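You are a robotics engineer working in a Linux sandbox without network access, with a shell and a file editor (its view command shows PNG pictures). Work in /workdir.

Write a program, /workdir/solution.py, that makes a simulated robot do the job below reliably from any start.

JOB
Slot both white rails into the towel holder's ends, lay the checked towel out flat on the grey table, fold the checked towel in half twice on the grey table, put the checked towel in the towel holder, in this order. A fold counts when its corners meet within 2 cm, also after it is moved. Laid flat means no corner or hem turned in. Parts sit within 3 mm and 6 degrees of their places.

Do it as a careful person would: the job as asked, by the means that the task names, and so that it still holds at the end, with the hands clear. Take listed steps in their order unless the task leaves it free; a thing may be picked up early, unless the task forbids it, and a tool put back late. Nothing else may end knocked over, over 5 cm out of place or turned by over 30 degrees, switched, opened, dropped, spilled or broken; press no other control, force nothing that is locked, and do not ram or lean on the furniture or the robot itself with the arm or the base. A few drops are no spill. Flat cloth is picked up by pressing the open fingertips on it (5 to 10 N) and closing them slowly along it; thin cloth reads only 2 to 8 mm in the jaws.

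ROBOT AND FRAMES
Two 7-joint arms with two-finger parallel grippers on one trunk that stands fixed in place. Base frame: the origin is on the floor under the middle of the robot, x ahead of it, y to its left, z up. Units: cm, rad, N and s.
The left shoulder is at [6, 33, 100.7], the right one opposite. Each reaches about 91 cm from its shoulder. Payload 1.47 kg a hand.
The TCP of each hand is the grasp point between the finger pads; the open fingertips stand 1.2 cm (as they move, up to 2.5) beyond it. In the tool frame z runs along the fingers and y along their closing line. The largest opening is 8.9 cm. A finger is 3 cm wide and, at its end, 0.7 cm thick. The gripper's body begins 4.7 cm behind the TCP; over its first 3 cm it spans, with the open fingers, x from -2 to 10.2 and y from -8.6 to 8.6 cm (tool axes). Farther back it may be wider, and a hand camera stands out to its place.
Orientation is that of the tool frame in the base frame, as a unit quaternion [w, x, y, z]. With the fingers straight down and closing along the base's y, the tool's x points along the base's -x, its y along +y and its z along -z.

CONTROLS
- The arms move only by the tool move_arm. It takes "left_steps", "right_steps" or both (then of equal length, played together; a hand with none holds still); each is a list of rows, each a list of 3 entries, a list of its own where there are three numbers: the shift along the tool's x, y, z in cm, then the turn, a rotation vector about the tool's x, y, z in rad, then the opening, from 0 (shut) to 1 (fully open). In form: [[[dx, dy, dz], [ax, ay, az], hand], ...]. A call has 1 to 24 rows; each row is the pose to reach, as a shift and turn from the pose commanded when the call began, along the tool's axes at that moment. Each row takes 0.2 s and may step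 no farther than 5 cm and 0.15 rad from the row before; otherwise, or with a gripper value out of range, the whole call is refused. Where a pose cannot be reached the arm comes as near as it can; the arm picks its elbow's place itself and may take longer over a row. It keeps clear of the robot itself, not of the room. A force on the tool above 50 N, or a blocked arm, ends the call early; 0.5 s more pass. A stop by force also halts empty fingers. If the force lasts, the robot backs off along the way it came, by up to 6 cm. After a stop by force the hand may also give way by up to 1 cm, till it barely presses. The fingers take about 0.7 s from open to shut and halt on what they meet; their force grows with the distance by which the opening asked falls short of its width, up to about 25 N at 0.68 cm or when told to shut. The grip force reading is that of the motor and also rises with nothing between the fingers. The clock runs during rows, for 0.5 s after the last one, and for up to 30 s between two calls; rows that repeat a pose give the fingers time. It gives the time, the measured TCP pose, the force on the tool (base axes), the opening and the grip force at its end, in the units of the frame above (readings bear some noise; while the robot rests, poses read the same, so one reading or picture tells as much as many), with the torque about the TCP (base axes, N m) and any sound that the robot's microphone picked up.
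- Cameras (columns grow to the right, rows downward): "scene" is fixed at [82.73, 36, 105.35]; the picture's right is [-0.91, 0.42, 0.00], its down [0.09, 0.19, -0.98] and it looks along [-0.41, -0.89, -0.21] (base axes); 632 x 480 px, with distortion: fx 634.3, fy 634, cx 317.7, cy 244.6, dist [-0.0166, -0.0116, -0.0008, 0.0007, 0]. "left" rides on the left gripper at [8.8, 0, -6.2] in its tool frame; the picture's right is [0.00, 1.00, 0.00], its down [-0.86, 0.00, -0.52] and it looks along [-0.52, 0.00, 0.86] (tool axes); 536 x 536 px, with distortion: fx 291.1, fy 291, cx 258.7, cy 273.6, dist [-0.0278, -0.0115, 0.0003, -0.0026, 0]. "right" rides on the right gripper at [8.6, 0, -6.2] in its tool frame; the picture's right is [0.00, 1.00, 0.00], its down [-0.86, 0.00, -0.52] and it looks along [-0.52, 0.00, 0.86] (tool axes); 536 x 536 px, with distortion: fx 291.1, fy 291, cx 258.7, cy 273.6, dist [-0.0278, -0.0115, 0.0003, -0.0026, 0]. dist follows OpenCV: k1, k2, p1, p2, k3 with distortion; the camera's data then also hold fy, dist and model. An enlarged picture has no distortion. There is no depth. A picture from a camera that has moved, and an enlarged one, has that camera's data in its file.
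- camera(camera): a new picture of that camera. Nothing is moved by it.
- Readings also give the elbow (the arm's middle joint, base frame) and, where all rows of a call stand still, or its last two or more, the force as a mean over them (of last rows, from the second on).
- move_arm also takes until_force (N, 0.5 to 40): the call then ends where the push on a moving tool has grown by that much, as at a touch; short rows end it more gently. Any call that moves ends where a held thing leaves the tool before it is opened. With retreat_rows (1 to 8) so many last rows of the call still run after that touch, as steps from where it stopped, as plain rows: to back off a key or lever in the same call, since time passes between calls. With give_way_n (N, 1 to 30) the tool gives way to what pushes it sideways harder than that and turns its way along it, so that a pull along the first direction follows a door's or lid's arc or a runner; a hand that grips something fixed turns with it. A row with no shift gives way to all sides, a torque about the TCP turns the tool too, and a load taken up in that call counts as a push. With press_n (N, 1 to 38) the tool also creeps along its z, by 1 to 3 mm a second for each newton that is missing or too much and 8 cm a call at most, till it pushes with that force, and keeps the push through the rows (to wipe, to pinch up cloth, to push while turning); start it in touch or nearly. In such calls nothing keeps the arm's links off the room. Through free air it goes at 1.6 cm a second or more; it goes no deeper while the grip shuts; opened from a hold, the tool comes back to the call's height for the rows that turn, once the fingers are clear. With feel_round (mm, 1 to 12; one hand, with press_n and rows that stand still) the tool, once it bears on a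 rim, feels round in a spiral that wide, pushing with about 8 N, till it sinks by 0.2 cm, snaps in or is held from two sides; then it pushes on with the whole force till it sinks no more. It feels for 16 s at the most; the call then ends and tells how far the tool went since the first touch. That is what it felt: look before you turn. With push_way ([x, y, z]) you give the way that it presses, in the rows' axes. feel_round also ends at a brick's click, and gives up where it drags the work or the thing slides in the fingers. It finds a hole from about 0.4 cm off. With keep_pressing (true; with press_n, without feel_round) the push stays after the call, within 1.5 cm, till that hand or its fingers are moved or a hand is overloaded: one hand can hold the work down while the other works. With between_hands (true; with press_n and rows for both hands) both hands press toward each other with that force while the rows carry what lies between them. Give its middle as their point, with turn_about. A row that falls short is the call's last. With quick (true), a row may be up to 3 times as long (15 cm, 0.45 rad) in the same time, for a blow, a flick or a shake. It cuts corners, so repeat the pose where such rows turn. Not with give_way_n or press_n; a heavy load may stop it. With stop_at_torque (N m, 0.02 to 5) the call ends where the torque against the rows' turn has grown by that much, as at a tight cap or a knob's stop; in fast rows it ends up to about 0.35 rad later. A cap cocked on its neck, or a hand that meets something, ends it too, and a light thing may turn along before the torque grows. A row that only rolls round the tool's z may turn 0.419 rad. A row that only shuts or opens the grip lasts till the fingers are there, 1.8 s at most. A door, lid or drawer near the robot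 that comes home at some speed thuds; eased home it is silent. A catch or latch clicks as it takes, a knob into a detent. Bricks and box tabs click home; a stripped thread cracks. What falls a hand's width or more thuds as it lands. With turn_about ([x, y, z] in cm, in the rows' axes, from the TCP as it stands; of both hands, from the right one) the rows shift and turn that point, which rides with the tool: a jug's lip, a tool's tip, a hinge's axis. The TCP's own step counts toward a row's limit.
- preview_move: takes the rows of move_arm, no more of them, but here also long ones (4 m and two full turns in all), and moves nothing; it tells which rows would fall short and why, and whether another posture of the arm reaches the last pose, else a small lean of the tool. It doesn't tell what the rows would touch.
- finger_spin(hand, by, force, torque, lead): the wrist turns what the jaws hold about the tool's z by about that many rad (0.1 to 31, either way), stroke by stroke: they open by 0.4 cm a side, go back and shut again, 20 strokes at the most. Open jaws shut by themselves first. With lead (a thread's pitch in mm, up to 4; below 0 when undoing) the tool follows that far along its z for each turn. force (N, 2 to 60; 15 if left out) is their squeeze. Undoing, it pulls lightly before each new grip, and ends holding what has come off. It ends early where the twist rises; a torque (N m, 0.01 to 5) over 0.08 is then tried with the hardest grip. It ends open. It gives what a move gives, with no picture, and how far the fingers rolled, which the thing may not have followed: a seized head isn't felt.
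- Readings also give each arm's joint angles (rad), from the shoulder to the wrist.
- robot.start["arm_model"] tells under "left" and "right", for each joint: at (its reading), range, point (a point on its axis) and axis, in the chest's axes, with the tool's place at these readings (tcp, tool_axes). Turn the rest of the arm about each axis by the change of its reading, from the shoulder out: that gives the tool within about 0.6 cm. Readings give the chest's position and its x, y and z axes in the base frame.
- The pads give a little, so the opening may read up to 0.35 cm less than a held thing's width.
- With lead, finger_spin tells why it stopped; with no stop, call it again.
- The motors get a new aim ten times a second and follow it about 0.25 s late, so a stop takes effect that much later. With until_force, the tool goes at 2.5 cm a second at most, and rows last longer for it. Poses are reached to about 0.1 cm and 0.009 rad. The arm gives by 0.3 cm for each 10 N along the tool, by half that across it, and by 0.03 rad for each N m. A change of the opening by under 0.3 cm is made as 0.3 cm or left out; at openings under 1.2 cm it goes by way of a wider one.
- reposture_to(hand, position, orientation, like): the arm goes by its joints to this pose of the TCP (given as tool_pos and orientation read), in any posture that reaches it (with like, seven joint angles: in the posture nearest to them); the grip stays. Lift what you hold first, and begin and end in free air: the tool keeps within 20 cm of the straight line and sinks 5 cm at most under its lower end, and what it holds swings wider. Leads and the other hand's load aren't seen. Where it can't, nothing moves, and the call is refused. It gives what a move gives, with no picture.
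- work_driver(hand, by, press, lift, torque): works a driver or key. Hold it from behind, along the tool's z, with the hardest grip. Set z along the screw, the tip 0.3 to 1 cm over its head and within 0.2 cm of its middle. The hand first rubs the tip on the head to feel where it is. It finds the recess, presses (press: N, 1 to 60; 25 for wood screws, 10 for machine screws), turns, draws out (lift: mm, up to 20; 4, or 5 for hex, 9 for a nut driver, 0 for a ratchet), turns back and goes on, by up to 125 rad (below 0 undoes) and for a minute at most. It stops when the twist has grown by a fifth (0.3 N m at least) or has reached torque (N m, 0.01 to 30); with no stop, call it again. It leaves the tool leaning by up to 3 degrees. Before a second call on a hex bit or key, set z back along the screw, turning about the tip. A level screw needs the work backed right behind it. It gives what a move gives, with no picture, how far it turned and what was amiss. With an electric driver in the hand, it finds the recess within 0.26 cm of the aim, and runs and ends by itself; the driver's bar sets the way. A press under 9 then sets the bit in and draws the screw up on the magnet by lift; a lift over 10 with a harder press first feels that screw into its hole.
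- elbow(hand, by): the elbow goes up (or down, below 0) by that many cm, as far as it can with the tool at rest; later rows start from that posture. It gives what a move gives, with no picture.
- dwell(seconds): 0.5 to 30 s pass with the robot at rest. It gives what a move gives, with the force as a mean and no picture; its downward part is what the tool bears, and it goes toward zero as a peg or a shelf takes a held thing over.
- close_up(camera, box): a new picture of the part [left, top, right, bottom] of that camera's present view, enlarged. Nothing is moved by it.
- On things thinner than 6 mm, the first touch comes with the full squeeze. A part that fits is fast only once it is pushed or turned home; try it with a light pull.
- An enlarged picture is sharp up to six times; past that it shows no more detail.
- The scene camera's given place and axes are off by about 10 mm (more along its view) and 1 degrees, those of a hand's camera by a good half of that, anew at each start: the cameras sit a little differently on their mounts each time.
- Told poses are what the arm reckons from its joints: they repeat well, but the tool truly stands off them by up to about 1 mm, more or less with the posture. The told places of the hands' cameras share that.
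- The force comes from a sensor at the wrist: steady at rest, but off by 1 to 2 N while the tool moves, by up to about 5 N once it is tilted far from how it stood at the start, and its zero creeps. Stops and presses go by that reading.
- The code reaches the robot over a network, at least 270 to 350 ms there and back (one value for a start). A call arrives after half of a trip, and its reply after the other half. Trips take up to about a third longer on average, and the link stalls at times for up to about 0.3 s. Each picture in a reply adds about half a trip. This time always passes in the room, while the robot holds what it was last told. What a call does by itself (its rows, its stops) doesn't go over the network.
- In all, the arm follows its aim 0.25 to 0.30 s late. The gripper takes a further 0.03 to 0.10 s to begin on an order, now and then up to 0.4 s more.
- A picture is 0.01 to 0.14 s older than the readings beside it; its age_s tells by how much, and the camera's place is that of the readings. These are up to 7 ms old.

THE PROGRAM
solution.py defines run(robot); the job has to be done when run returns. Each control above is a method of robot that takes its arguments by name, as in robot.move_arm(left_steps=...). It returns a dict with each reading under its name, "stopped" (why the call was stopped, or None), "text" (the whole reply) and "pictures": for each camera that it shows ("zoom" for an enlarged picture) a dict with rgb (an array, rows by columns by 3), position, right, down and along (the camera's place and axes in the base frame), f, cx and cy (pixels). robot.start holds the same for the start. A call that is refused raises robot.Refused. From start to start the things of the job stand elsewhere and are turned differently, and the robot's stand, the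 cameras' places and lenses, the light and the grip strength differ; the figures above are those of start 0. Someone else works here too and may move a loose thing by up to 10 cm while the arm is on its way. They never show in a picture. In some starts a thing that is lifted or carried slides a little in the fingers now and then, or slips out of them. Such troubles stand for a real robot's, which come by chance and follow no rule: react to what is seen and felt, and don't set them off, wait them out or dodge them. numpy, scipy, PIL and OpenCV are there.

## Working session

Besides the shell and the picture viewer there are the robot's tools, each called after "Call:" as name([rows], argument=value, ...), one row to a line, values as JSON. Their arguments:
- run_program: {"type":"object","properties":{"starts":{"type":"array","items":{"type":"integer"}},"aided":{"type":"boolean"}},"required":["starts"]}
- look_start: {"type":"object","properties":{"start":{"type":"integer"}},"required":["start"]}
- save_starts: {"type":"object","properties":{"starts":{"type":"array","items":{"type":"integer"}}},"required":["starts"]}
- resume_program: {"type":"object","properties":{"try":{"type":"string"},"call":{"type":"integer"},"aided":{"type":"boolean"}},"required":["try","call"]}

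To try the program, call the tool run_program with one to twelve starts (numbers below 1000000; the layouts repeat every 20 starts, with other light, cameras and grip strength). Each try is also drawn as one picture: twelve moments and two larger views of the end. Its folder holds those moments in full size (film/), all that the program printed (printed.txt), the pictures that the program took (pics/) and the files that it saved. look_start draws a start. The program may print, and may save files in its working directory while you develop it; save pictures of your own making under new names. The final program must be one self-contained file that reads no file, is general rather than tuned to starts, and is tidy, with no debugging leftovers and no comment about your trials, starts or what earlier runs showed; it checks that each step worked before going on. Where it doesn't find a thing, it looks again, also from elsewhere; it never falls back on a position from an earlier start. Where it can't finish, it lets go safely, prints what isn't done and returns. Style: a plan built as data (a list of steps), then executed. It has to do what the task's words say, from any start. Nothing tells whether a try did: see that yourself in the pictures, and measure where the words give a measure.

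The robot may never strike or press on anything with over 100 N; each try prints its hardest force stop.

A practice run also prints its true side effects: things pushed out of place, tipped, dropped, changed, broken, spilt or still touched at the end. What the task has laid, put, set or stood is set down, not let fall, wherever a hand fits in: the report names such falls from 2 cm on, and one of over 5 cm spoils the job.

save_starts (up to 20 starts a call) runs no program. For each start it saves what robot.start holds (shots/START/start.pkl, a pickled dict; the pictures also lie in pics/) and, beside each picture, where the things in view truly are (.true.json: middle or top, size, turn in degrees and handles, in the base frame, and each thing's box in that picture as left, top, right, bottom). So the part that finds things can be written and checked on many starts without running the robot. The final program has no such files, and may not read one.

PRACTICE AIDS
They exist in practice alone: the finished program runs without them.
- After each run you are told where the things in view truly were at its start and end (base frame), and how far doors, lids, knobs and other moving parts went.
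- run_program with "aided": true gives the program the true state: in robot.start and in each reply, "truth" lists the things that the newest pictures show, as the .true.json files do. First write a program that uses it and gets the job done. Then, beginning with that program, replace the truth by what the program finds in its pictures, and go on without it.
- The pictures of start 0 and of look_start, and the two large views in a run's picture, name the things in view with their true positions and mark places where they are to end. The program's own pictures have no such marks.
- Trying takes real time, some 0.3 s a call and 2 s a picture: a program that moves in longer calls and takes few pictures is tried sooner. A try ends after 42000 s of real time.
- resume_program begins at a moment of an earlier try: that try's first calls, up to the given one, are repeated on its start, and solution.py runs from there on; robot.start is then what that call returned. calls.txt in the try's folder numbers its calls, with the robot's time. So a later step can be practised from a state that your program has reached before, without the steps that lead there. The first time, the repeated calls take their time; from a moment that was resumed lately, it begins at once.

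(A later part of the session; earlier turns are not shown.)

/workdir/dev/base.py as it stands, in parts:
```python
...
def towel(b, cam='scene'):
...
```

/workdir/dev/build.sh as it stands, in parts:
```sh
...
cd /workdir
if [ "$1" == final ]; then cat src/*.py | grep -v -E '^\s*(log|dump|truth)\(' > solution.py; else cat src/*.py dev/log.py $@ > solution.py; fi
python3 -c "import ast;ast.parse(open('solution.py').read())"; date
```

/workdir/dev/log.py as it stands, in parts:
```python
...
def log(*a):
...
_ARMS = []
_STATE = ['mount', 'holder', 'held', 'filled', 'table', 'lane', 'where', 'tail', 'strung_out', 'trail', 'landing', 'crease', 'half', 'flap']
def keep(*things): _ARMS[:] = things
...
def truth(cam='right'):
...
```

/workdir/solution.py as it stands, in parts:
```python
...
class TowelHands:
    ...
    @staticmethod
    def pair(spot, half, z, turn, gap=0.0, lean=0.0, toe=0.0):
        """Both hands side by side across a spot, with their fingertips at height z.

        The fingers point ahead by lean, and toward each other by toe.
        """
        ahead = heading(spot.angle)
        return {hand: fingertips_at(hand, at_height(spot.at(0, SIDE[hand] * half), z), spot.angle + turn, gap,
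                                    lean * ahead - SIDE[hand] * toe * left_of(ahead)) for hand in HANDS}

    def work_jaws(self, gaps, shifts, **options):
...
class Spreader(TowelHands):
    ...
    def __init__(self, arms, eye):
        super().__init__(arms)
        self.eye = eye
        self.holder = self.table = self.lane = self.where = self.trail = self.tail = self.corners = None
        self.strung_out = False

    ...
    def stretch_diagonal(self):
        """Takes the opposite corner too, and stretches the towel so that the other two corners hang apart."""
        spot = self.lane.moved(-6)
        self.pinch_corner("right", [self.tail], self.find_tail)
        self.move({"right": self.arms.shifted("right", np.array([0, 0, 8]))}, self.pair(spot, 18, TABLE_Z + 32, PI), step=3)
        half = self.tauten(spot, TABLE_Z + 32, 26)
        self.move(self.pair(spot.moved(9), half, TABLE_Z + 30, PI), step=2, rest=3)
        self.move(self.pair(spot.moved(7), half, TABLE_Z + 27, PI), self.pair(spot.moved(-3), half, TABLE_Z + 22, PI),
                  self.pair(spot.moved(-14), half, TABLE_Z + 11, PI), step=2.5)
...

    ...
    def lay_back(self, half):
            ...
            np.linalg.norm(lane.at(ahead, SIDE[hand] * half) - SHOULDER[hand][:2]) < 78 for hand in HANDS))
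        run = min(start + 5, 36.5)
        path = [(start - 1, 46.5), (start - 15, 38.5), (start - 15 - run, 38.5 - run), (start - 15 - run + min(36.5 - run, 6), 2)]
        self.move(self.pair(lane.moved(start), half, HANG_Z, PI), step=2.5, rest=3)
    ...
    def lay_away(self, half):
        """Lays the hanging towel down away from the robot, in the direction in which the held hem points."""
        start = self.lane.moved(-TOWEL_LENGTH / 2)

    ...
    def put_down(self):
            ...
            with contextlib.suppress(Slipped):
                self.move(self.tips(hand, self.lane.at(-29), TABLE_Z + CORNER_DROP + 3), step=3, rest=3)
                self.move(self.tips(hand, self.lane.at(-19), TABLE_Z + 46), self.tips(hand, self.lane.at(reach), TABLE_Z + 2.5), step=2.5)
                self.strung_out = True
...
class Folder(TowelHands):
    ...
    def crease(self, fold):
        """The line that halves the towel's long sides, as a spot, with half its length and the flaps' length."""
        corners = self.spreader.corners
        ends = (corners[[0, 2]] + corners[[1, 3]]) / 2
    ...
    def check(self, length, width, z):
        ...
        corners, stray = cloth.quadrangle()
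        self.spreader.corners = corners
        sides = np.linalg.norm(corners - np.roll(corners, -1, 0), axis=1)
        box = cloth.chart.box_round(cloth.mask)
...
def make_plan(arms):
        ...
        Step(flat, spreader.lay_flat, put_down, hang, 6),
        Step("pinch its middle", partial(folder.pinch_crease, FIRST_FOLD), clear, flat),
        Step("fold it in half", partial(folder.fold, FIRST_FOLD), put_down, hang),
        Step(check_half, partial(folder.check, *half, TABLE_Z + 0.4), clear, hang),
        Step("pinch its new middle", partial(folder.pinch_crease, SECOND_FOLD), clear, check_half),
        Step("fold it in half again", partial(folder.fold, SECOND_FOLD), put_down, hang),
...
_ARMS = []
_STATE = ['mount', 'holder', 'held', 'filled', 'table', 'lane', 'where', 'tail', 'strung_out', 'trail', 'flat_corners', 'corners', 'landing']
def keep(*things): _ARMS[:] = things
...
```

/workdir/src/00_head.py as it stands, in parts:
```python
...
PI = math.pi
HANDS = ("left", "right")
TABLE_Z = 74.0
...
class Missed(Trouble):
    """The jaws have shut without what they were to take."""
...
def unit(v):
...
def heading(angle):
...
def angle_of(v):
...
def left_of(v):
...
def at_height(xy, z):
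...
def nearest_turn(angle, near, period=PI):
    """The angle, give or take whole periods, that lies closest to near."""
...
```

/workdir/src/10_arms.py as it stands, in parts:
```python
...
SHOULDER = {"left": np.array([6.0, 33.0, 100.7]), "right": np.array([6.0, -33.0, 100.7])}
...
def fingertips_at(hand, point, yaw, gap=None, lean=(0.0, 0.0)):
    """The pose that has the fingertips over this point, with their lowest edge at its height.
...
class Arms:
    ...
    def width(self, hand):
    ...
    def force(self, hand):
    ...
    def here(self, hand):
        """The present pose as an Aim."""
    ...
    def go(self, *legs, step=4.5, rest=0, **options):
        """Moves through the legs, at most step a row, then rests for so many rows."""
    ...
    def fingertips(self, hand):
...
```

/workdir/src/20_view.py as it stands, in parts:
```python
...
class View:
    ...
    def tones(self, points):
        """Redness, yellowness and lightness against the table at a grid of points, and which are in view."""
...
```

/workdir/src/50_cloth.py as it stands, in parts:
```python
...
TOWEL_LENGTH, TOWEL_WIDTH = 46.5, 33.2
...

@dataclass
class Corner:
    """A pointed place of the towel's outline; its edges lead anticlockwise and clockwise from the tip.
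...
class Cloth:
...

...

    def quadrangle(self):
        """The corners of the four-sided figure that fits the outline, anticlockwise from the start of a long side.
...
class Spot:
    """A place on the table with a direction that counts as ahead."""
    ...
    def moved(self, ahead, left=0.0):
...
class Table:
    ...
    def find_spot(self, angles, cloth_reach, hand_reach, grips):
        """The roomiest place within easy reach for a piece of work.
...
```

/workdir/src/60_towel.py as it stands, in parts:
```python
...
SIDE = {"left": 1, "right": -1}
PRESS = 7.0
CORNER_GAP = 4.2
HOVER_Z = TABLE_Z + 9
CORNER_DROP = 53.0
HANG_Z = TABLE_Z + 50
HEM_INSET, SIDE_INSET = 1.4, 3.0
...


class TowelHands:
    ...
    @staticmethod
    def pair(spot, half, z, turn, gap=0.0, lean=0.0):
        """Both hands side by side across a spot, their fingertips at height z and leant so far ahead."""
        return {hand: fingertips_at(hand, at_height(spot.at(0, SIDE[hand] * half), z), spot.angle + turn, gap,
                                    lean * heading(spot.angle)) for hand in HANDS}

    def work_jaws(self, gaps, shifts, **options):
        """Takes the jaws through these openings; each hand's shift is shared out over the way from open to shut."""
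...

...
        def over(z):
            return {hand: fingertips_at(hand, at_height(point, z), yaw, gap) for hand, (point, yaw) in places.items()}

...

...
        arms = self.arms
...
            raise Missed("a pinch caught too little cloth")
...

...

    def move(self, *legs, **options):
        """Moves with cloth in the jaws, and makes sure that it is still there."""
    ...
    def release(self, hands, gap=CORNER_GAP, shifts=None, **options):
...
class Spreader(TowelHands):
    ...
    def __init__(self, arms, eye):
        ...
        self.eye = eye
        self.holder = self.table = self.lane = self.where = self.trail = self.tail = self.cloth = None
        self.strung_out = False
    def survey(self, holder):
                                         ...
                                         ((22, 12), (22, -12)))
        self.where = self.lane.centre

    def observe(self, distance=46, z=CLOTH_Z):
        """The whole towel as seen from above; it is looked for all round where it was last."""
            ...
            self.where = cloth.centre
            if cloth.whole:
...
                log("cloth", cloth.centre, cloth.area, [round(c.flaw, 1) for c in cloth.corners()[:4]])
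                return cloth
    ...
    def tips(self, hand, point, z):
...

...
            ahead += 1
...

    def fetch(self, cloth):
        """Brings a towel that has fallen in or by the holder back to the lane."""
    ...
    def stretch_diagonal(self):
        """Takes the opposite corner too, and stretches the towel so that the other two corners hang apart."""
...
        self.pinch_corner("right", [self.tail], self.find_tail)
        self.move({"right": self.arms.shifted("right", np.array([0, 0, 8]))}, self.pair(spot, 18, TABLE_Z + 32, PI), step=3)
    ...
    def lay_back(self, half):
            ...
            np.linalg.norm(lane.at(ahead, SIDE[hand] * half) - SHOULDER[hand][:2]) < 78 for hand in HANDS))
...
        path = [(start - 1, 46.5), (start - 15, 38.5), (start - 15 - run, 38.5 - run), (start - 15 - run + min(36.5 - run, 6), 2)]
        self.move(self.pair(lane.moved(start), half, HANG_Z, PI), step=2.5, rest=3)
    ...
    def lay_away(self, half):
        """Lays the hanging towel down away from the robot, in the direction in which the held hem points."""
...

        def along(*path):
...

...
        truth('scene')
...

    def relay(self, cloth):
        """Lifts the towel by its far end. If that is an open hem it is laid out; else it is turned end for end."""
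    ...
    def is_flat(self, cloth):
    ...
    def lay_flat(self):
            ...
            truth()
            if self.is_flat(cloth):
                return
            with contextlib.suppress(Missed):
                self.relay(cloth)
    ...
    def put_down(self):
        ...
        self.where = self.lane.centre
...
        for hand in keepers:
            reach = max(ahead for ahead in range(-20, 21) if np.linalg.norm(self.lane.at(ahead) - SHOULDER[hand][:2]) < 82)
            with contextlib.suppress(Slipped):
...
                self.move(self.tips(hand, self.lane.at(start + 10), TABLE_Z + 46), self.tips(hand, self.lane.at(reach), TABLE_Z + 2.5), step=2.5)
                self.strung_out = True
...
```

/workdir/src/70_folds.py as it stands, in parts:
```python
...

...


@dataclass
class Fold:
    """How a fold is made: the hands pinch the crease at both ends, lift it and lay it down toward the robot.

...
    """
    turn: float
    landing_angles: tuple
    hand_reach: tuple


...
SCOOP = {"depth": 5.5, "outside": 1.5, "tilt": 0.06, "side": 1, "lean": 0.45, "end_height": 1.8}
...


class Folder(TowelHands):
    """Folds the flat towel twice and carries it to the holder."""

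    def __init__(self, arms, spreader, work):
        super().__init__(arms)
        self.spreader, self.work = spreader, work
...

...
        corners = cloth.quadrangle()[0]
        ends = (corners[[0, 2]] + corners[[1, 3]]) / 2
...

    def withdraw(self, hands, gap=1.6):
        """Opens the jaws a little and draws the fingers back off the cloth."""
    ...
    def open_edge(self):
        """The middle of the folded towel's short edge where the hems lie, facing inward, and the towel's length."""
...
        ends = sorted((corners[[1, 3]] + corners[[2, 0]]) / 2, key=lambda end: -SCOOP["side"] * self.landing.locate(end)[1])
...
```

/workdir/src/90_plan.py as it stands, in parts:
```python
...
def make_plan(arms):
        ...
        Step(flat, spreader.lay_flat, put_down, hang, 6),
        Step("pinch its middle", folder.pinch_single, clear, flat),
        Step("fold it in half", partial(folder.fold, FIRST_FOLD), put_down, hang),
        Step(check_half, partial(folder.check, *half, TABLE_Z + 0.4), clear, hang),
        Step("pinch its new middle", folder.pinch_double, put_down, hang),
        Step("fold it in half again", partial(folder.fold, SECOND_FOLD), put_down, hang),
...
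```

View /workdir/tmp/m.png

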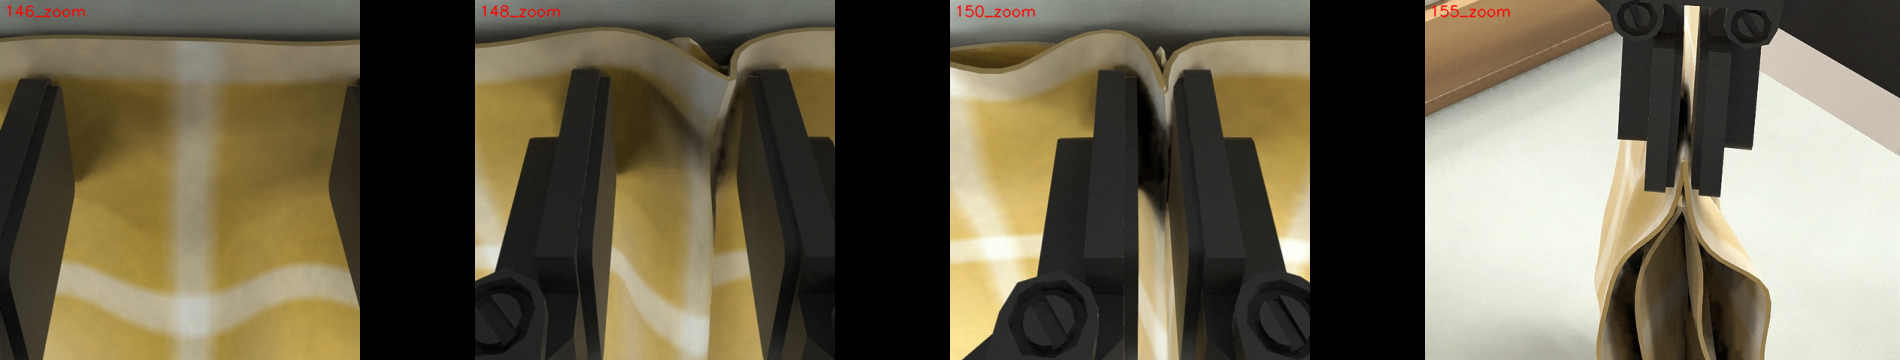

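```bash
cd /workdir
python3 - <<'EOF'
p='src/60_towel.py'; s=open(p).read()
s=s.replace('''    def fetch(self, cloth):''','''    def nearest(self, ahead, half, least):
        """The place along the lane, no nearer than ahead, that keeps both hands so far from their shoulders."""
        while any(np.linalg.norm(self.lane.at(ahead, SIDE[hand] * half) - SHOULDER[hand][:2]) < least for hand in HANDS):
            ahead += 1
        return ahead

    def fetch(self, cloth):''')
s=s.replace('''        spot = self.lane.moved(-6)
''','''        spot = self.lane.moved(self.nearest(-21, 11, CLOSEST_LOW) + 15)
''')
s=s.replace('''        run = min(start + 5, 36.5)
''','''        run = min(start - 21 - self.nearest(-26, half, CLOSEST_LOW), 36.5)
''')
old=s[s.index("        start = self.lane.moved(-TOWEL_LENGTH / 2)"):s.index("        self.where = self.lane.centre\n\n    def relay")]
s=s.replace(old,'''        start = self.nearest(-32, half, CLOSEST_HIGH)
        end = max(start + 51, 22)

        def along(*path):
            return [self.pair(self.lane.moved(ahead), half, TABLE_Z + height, PI) for ahead, height in path]

        self.move(*along((start, HANG_Z - TABLE_Z)), step=2, rest=3)
        truth('scene')
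        self.move(*along((start + 2, 46.5), (start + 12, 41), (end - 4, 2.5)), step=2.5)
        self.move(*along((end, 0.6)), step=1.2)
        self.release(HANDS, shifts={hand: SIDE[hand] * CORNER_GAP / 2 * left_of(heading(self.lane.angle)) for hand in HANDS})
''').replace("        self.where = self.lane.centre\n\n    def relay","        self.where = self.lane.at(end - 22)\n\n    def relay")
s=s.replace("self.move(self.tips(hand, self.lane.at(-29), TABLE_Z + CORNER_DROP + 3), step=3, rest=3)\n                self.move(self.tips(hand, self.lane.at(-19), TABLE_Z + 46),",
 "self.move(self.tips(hand, self.lane.at(start), TABLE_Z + CORNER_DROP + 3), step=3, rest=3)\n                self.move(self.tips(hand, self.lane.at(start + 10), TABLE_Z + 46),")
s=s.replace("        for hand in keepers:\n","        start = self.nearest(-27, 0, CLOSEST_LOW)\n        for hand in keepers:\n")
s=s.replace("HEM_INSET, SIDE_INSET = 1.4, 3.0\n","HEM_INSET, SIDE_INSET = 1.4, 3.0\nCLOSEST_LOW, CLOSEST_HIGH = 22.0, 13.0\n")
s=s.replace("self.tail = self.corners = None","self.tail = self.cloth = None")
s=s.replace("""            if self.is_flat(cloth):
                self.corners = cloth.quadrangle()[0]
                return""","""            if self.is_flat(cloth):
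                return""")
s=s.replace("""            if cloth.whole:
""","""            if cloth.whole:
                self.cloth = cloth
""")
# pinch split in two
old=s[s.index("    def pinch(self, places"):s.index("    def move(self")]
s=s.replace(old,'''    def touch(self, places, gap, **descent):
        """Sets the open fingertips on the cloth. places maps hands to a point and a yaw."""
        def over(z):
            return {hand: fingertips_at(hand, at_height(point, z), yaw, gap) for hand, (point, yaw) in places.items()}

        self.arms.go(over(HOVER_Z), rest=1)
        self.arms.go(over(TABLE_Z + 0.4), step=1.2, **descent)

    def gather(self, hands, gap, shifts=None):
        """Presses the fingertips down and closes them along the cloth."""
        arms = self.arms
        self.work_jaws([gap, *np.linspace(gap, 1.4, 6), 0.0], shifts or dict.fromkeys(hands, (0, 0)), press_n=PRESS)
        log("pinch", [(hand, arms.fingertips(hand), arms.width(hand), arms.force(hand)[2], arms.here(hand).lean) for hand in hands])
        if min(arms.width(hand) for hand in hands) < 0.17:
            self.release(hands, gap, shifts and {hand: -shift for hand, shift in shifts.items()})
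            raise Missed("a pinch caught too little cloth")
        arms.holding |= set(hands)

    def pinch(self, places, gap, shifts=None, **descent):
        self.touch(places, gap, **descent)
        self.gather(list(places), gap, shifts)

''')
s=s.replace('''    def pair(spot, half, z, turn, gap=0.0, lean=0.0, toe=0.0):
        """Both hands side by side across a spot, with their fingertips at height z.

        The fingers point ahead by lean, and toward each other by toe.
        """
        ahead = heading(spot.angle)
        return {hand: fingertips_at(hand, at_height(spot.at(0, SIDE[hand] * half), z), spot.angle + turn, gap,
                                    lean * ahead - SIDE[hand] * toe * left_of(ahead)) for hand in HANDS}
''','''    def pair(spot, half, z, turn, gap=0.0, lean=0.0):
        """Both hands side by side across a spot, their fingertips at height z and leant so far ahead."""
        return {hand: fingertips_at(hand, at_height(spot.at(0, SIDE[hand] * half), z), spot.angle + turn, gap,
                                    lean * heading(spot.angle)) for hand in HANDS}
''')
open(p,'w').write(s)

p='src/50_cloth.py'; s=open(p).read()
s=s.replace('''    def quadrangle(self):''','''    def onto_stripe(self, point, way):
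        """The point, moved sideways onto the middle of the stripe that runs this way close by it."""
        asides = np.arange(-1.6, 1.61, 0.1)
        grid = point + np.arange(0.0, 3.5, 0.2)[:, None, None] * way + asides[:, None] * left_of(way)
        yellowness = np.median(self.at(self.tones[..., 1], grid), axis=0)
        paleness = np.maximum((yellowness.min() + np.percentile(yellowness, 75)) / 2 - yellowness, 0)
        if paleness.max() < 0.08:
            return point
        return point + np.average(asides, weights=paleness) * left_of(way)

    def quadrangle(self):''')
open(p,'w').write(s)

p='src/70_folds.py'; s=open(p).read()
old=s[s.index("@dataclass\nclass Fold:"):s.index("    def withdraw(self")]
s=s.replace(old,'''CREASE_GAP, CREASE_INSET = 4.8, 1.8


@dataclass
class Fold:
    """How a fold is made: the hands pinch the crease at both ends, lift it and lay it down toward the robot.

    turn is the hands' yaw against the way ahead; hand_reach is the room that they need round the folded towel.
    """
    turn: float
    landing_angles: tuple
    hand_reach: tuple


FIRST_FOLD = Fold(PI / 2, (40, 45, 50), (22, 21, 18, 20))
SECOND_FOLD = Fold(3 * PI / 2, (-45, -35, -25), (18, 9, 13, 21))
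SCOOP = {"depth": 5.5, "outside": 1.5, "tilt": 0.06, "side": 1, "lean": 0.45, "end_height": 1.8}
SEED = {"lift": 4.0, "pin": False, "gap": 4.8}


class Folder(TowelHands):
    """Folds the flat towel twice and carries it to the holder."""

    def __init__(self, arms, spreader, work):
        super().__init__(arms)
        self.spreader, self.work = spreader, work
        self.landing = self.crease = self.half = self.flap = None

    def find_crease(self, fold):
        """Finds the stripe that halves the towel's long sides; gives where the hands are to pinch it."""
        cloth = self.spreader.cloth
        corners = cloth.quadrangle()[0]
        ends = (corners[[0, 2]] + corners[[1, 3]]) / 2
        ways = unit(ends[1] - ends[0]) * np.array([[1], [-1]])
        log("ends", ends.ravel())
        ends = np.array([cloth.onto_stripe(end + 0.8 * way, way) - 0.8 * way for end, way in zip(ends, ways)])
        log("    ", ends.ravel())
        self.crease = Spot(ends.mean(0), nearest_turn(angle_of(ends[1] - ends[0]) - PI / 2, 0))
        self.half = np.linalg.norm(ends[1] - ends[0]) / 2 - CREASE_INSET
        self.flap = np.linalg.norm(corners[[0, 2]] - corners[[1, 3]], axis=1).mean() / 2
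        self.arms.go(self.pair(self.crease, self.half + 4, HOVER_Z + 12, fold.turn, CREASE_GAP))
        return {hand: (self.crease.at(0, SIDE[hand] * self.half), self.crease.angle + fold.turn) for hand in HANDS}

    def pinch_single(self):
        self.pinch(self.find_crease(FIRST_FOLD), CREASE_GAP)
        truth('scene')

    def pinch_double(self):
        """Raises a ridge in both layers from the edge where they are joined, and then pinches it at the hems."""
        places, gap = self.find_crease(SECOND_FOLD), SEED["gap"]
        self.pinch({"right": places["right"]}, CREASE_GAP)
        if SEED["pin"]:
            self.touch({"left": places["left"]}, gap)
            self.work_jaws([gap, gap, gap - 0.01], {"left": (0, 0)}, press_n=PRESS)
        span = 2 * self.half - 3
        self.move(*[{"right": fingertips_at("right", at_height(self.crease.at(0, span - math.sqrt(span**2 - lift**2) - self.half),
                                                               TABLE_Z + 0.3 + lift), places["right"][1], 0.0)}
                    for lift in np.linspace(0, SEED["lift"], 4)[1:]], step=2)
        if not SEED["pin"]:
            self.touch({"left": places["left"]}, gap)
        self.gather(["left"], gap)
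        truth('scene')

    def fold(self, fold):
        crease, half, flap = self.crease, self.half, self.flap
        self.landing = self.spreader.table.find_spot(
            np.radians(fold.landing_angles), (flap / 2 + 1, flap / 2 + 4, half + 2, half + 2), fold.hand_reach,
            ((flap / 2 + 5, half), (flap / 2 + 5, -half)))
        drop = flap - 1.2

        def at(spot, height, lean=0.0):
            return self.pair(spot, half, TABLE_Z + height, fold.turn, 0.0, lean)

        self.move(at(crease, drop + 4), step=2.5)
        truth('scene')
        end = self.landing.moved(-drop / 2)
        start = end.moved(drop + 8)
        way = [Spot(crease.centre + share * (start.centre - crease.centre), crease.angle + share * (start.angle - crease.angle))
               for share in np.linspace(0, 1, 5)[1:]]
        self.move(*[at(spot, drop + 4) for spot in way], step=2, rest=3)
        truth('scene')
        self.move(at(end.moved(drop + 7), drop + 1.2), at(end.moved(drop - 4), drop - 3.5, 0.2),
                  at(end.moved(3), 3, 0.6), at(end, 1, 0.6), step=2)
        self.withdraw(HANDS)
        self.spreader.where = self.landing.centre

''')
s=s.replace("        self.spreader.corners = corners\n","").replace("corners = self.spreader.corners","corners = self.spreader.cloth.quadrangle()[0]")
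open(p,'w').write(s)
p='src/90_plan.py'; s=open(p).read()
s=s.replace("partial(folder.pinch_crease, FIRST_FOLD)","folder.pinch_single").replace("partial(folder.pinch_crease, SECOND_FOLD), clear, check_half","folder.pinch_double, put_down, hang")
open(p,'w').write(s)
p='dev/log.py'; s=open(p).read()
s=s.replace("'flat_corners', 'corners', 'landing']","'landing', 'crease', 'half', 'flap']")
open(p,'w').write(s)
EOF
cat dev/kit.py | head -40; sed -n 1,30p dev/t12.py
```

```text
import os, sys, glob, json, pickle, importlib.util, types, time
sys.path.insert(0, '/workdir/dev')
import numpy as np, cv2
from tools import load
from mont import mont
from lay import things
S = types.ModuleType('S'); sys.modules['S'] = S
exec(compile(''.join(open(f).read() for f in sorted(glob.glob('/workdir/src/*.py'))), 'src', 'exec'), S.__dict__)
def sdir(s): return f'/workdir/runs/023_start{s}' if s < 9 else f'/workdir/runs/024_start{s}'
def views(d, mount=None, cam='right'):
    mount = np.zeros(6) if mount is None else mount
    return [S.View(load(f), mount) for f in sorted(glob.glob(d + f'/pics/*_{cam}.png')) if '/000_' not in f]
np.set_printoptions(precision=2, suppress=True, linewidth=170)
def _r(a): return round(float(a), 2) if isinstance(a, float) else [_r(b) for b in a] if isinstance(a, (list, tuple)) else a
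S.log = lambda *a: print(*map(_r, a)); S.dump = lambda *a: None
def undump(f):
    def un(o):
        if isinstance(o, list): return [un(b) for b in o]
        if isinstance(o, dict) and '_class' in o:
            x = object.__new__(getattr(S, o.pop('_class'))); x.__dict__.update(o); return x
        return o
    return un(pickle.load(open(f, 'rb')))
from t11 import *
import sys
ims=[]
for r in sys.argv[1:]:
    r,_,sel=r.partition(':')
    fs=sorted(glob.glob(f'/workdir/runs/{r}/dump_*_cloth.pkl'))
    if sel: fs=[fs[int(k)] for k in sel.split(',')]
    for f in fs:
        v,near=undump(f)
        try: im=draw(S.Cloth(v,near),27)[::-1,::-1].copy()
        except Exception as e: print(f,e); continue
        cv2.putText(im,r[4:]+' '+os.path.basename(f)[5:7],(4,16),0,.55,(0,0,255),1); ims.append(im)
mont(ims,'/workdir/tmp/m.png',6,320)
```

```bash
cd /workdir && ls && wc -l src/* && cat dev/build.sh
```

```text
dev
pics
runs
shots
solution.py
src
start0
tmp
   71 src/00_head.py
  212 src/10_arms.py
  141 src/20_view.py
  287 src/30_holder.py
  285 src/40_rails.py
  220 src/50_cloth.py
  326 src/60_towel.py
  154 src/70_folds.py
   85 src/90_plan.py
 1781 total
#!/bin/bash
# build.sh [dev files appended] | final
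cd /workdir
if [ "$1" == final ]; then cat src/*.py | grep -v -E '^\s*(log|dump|truth)\(' > solution.py; else cat src/*.py dev/log.py $@ > solution.py; fi
python3 -c "import ast;ast.parse(open('solution.py').read())"; date
```

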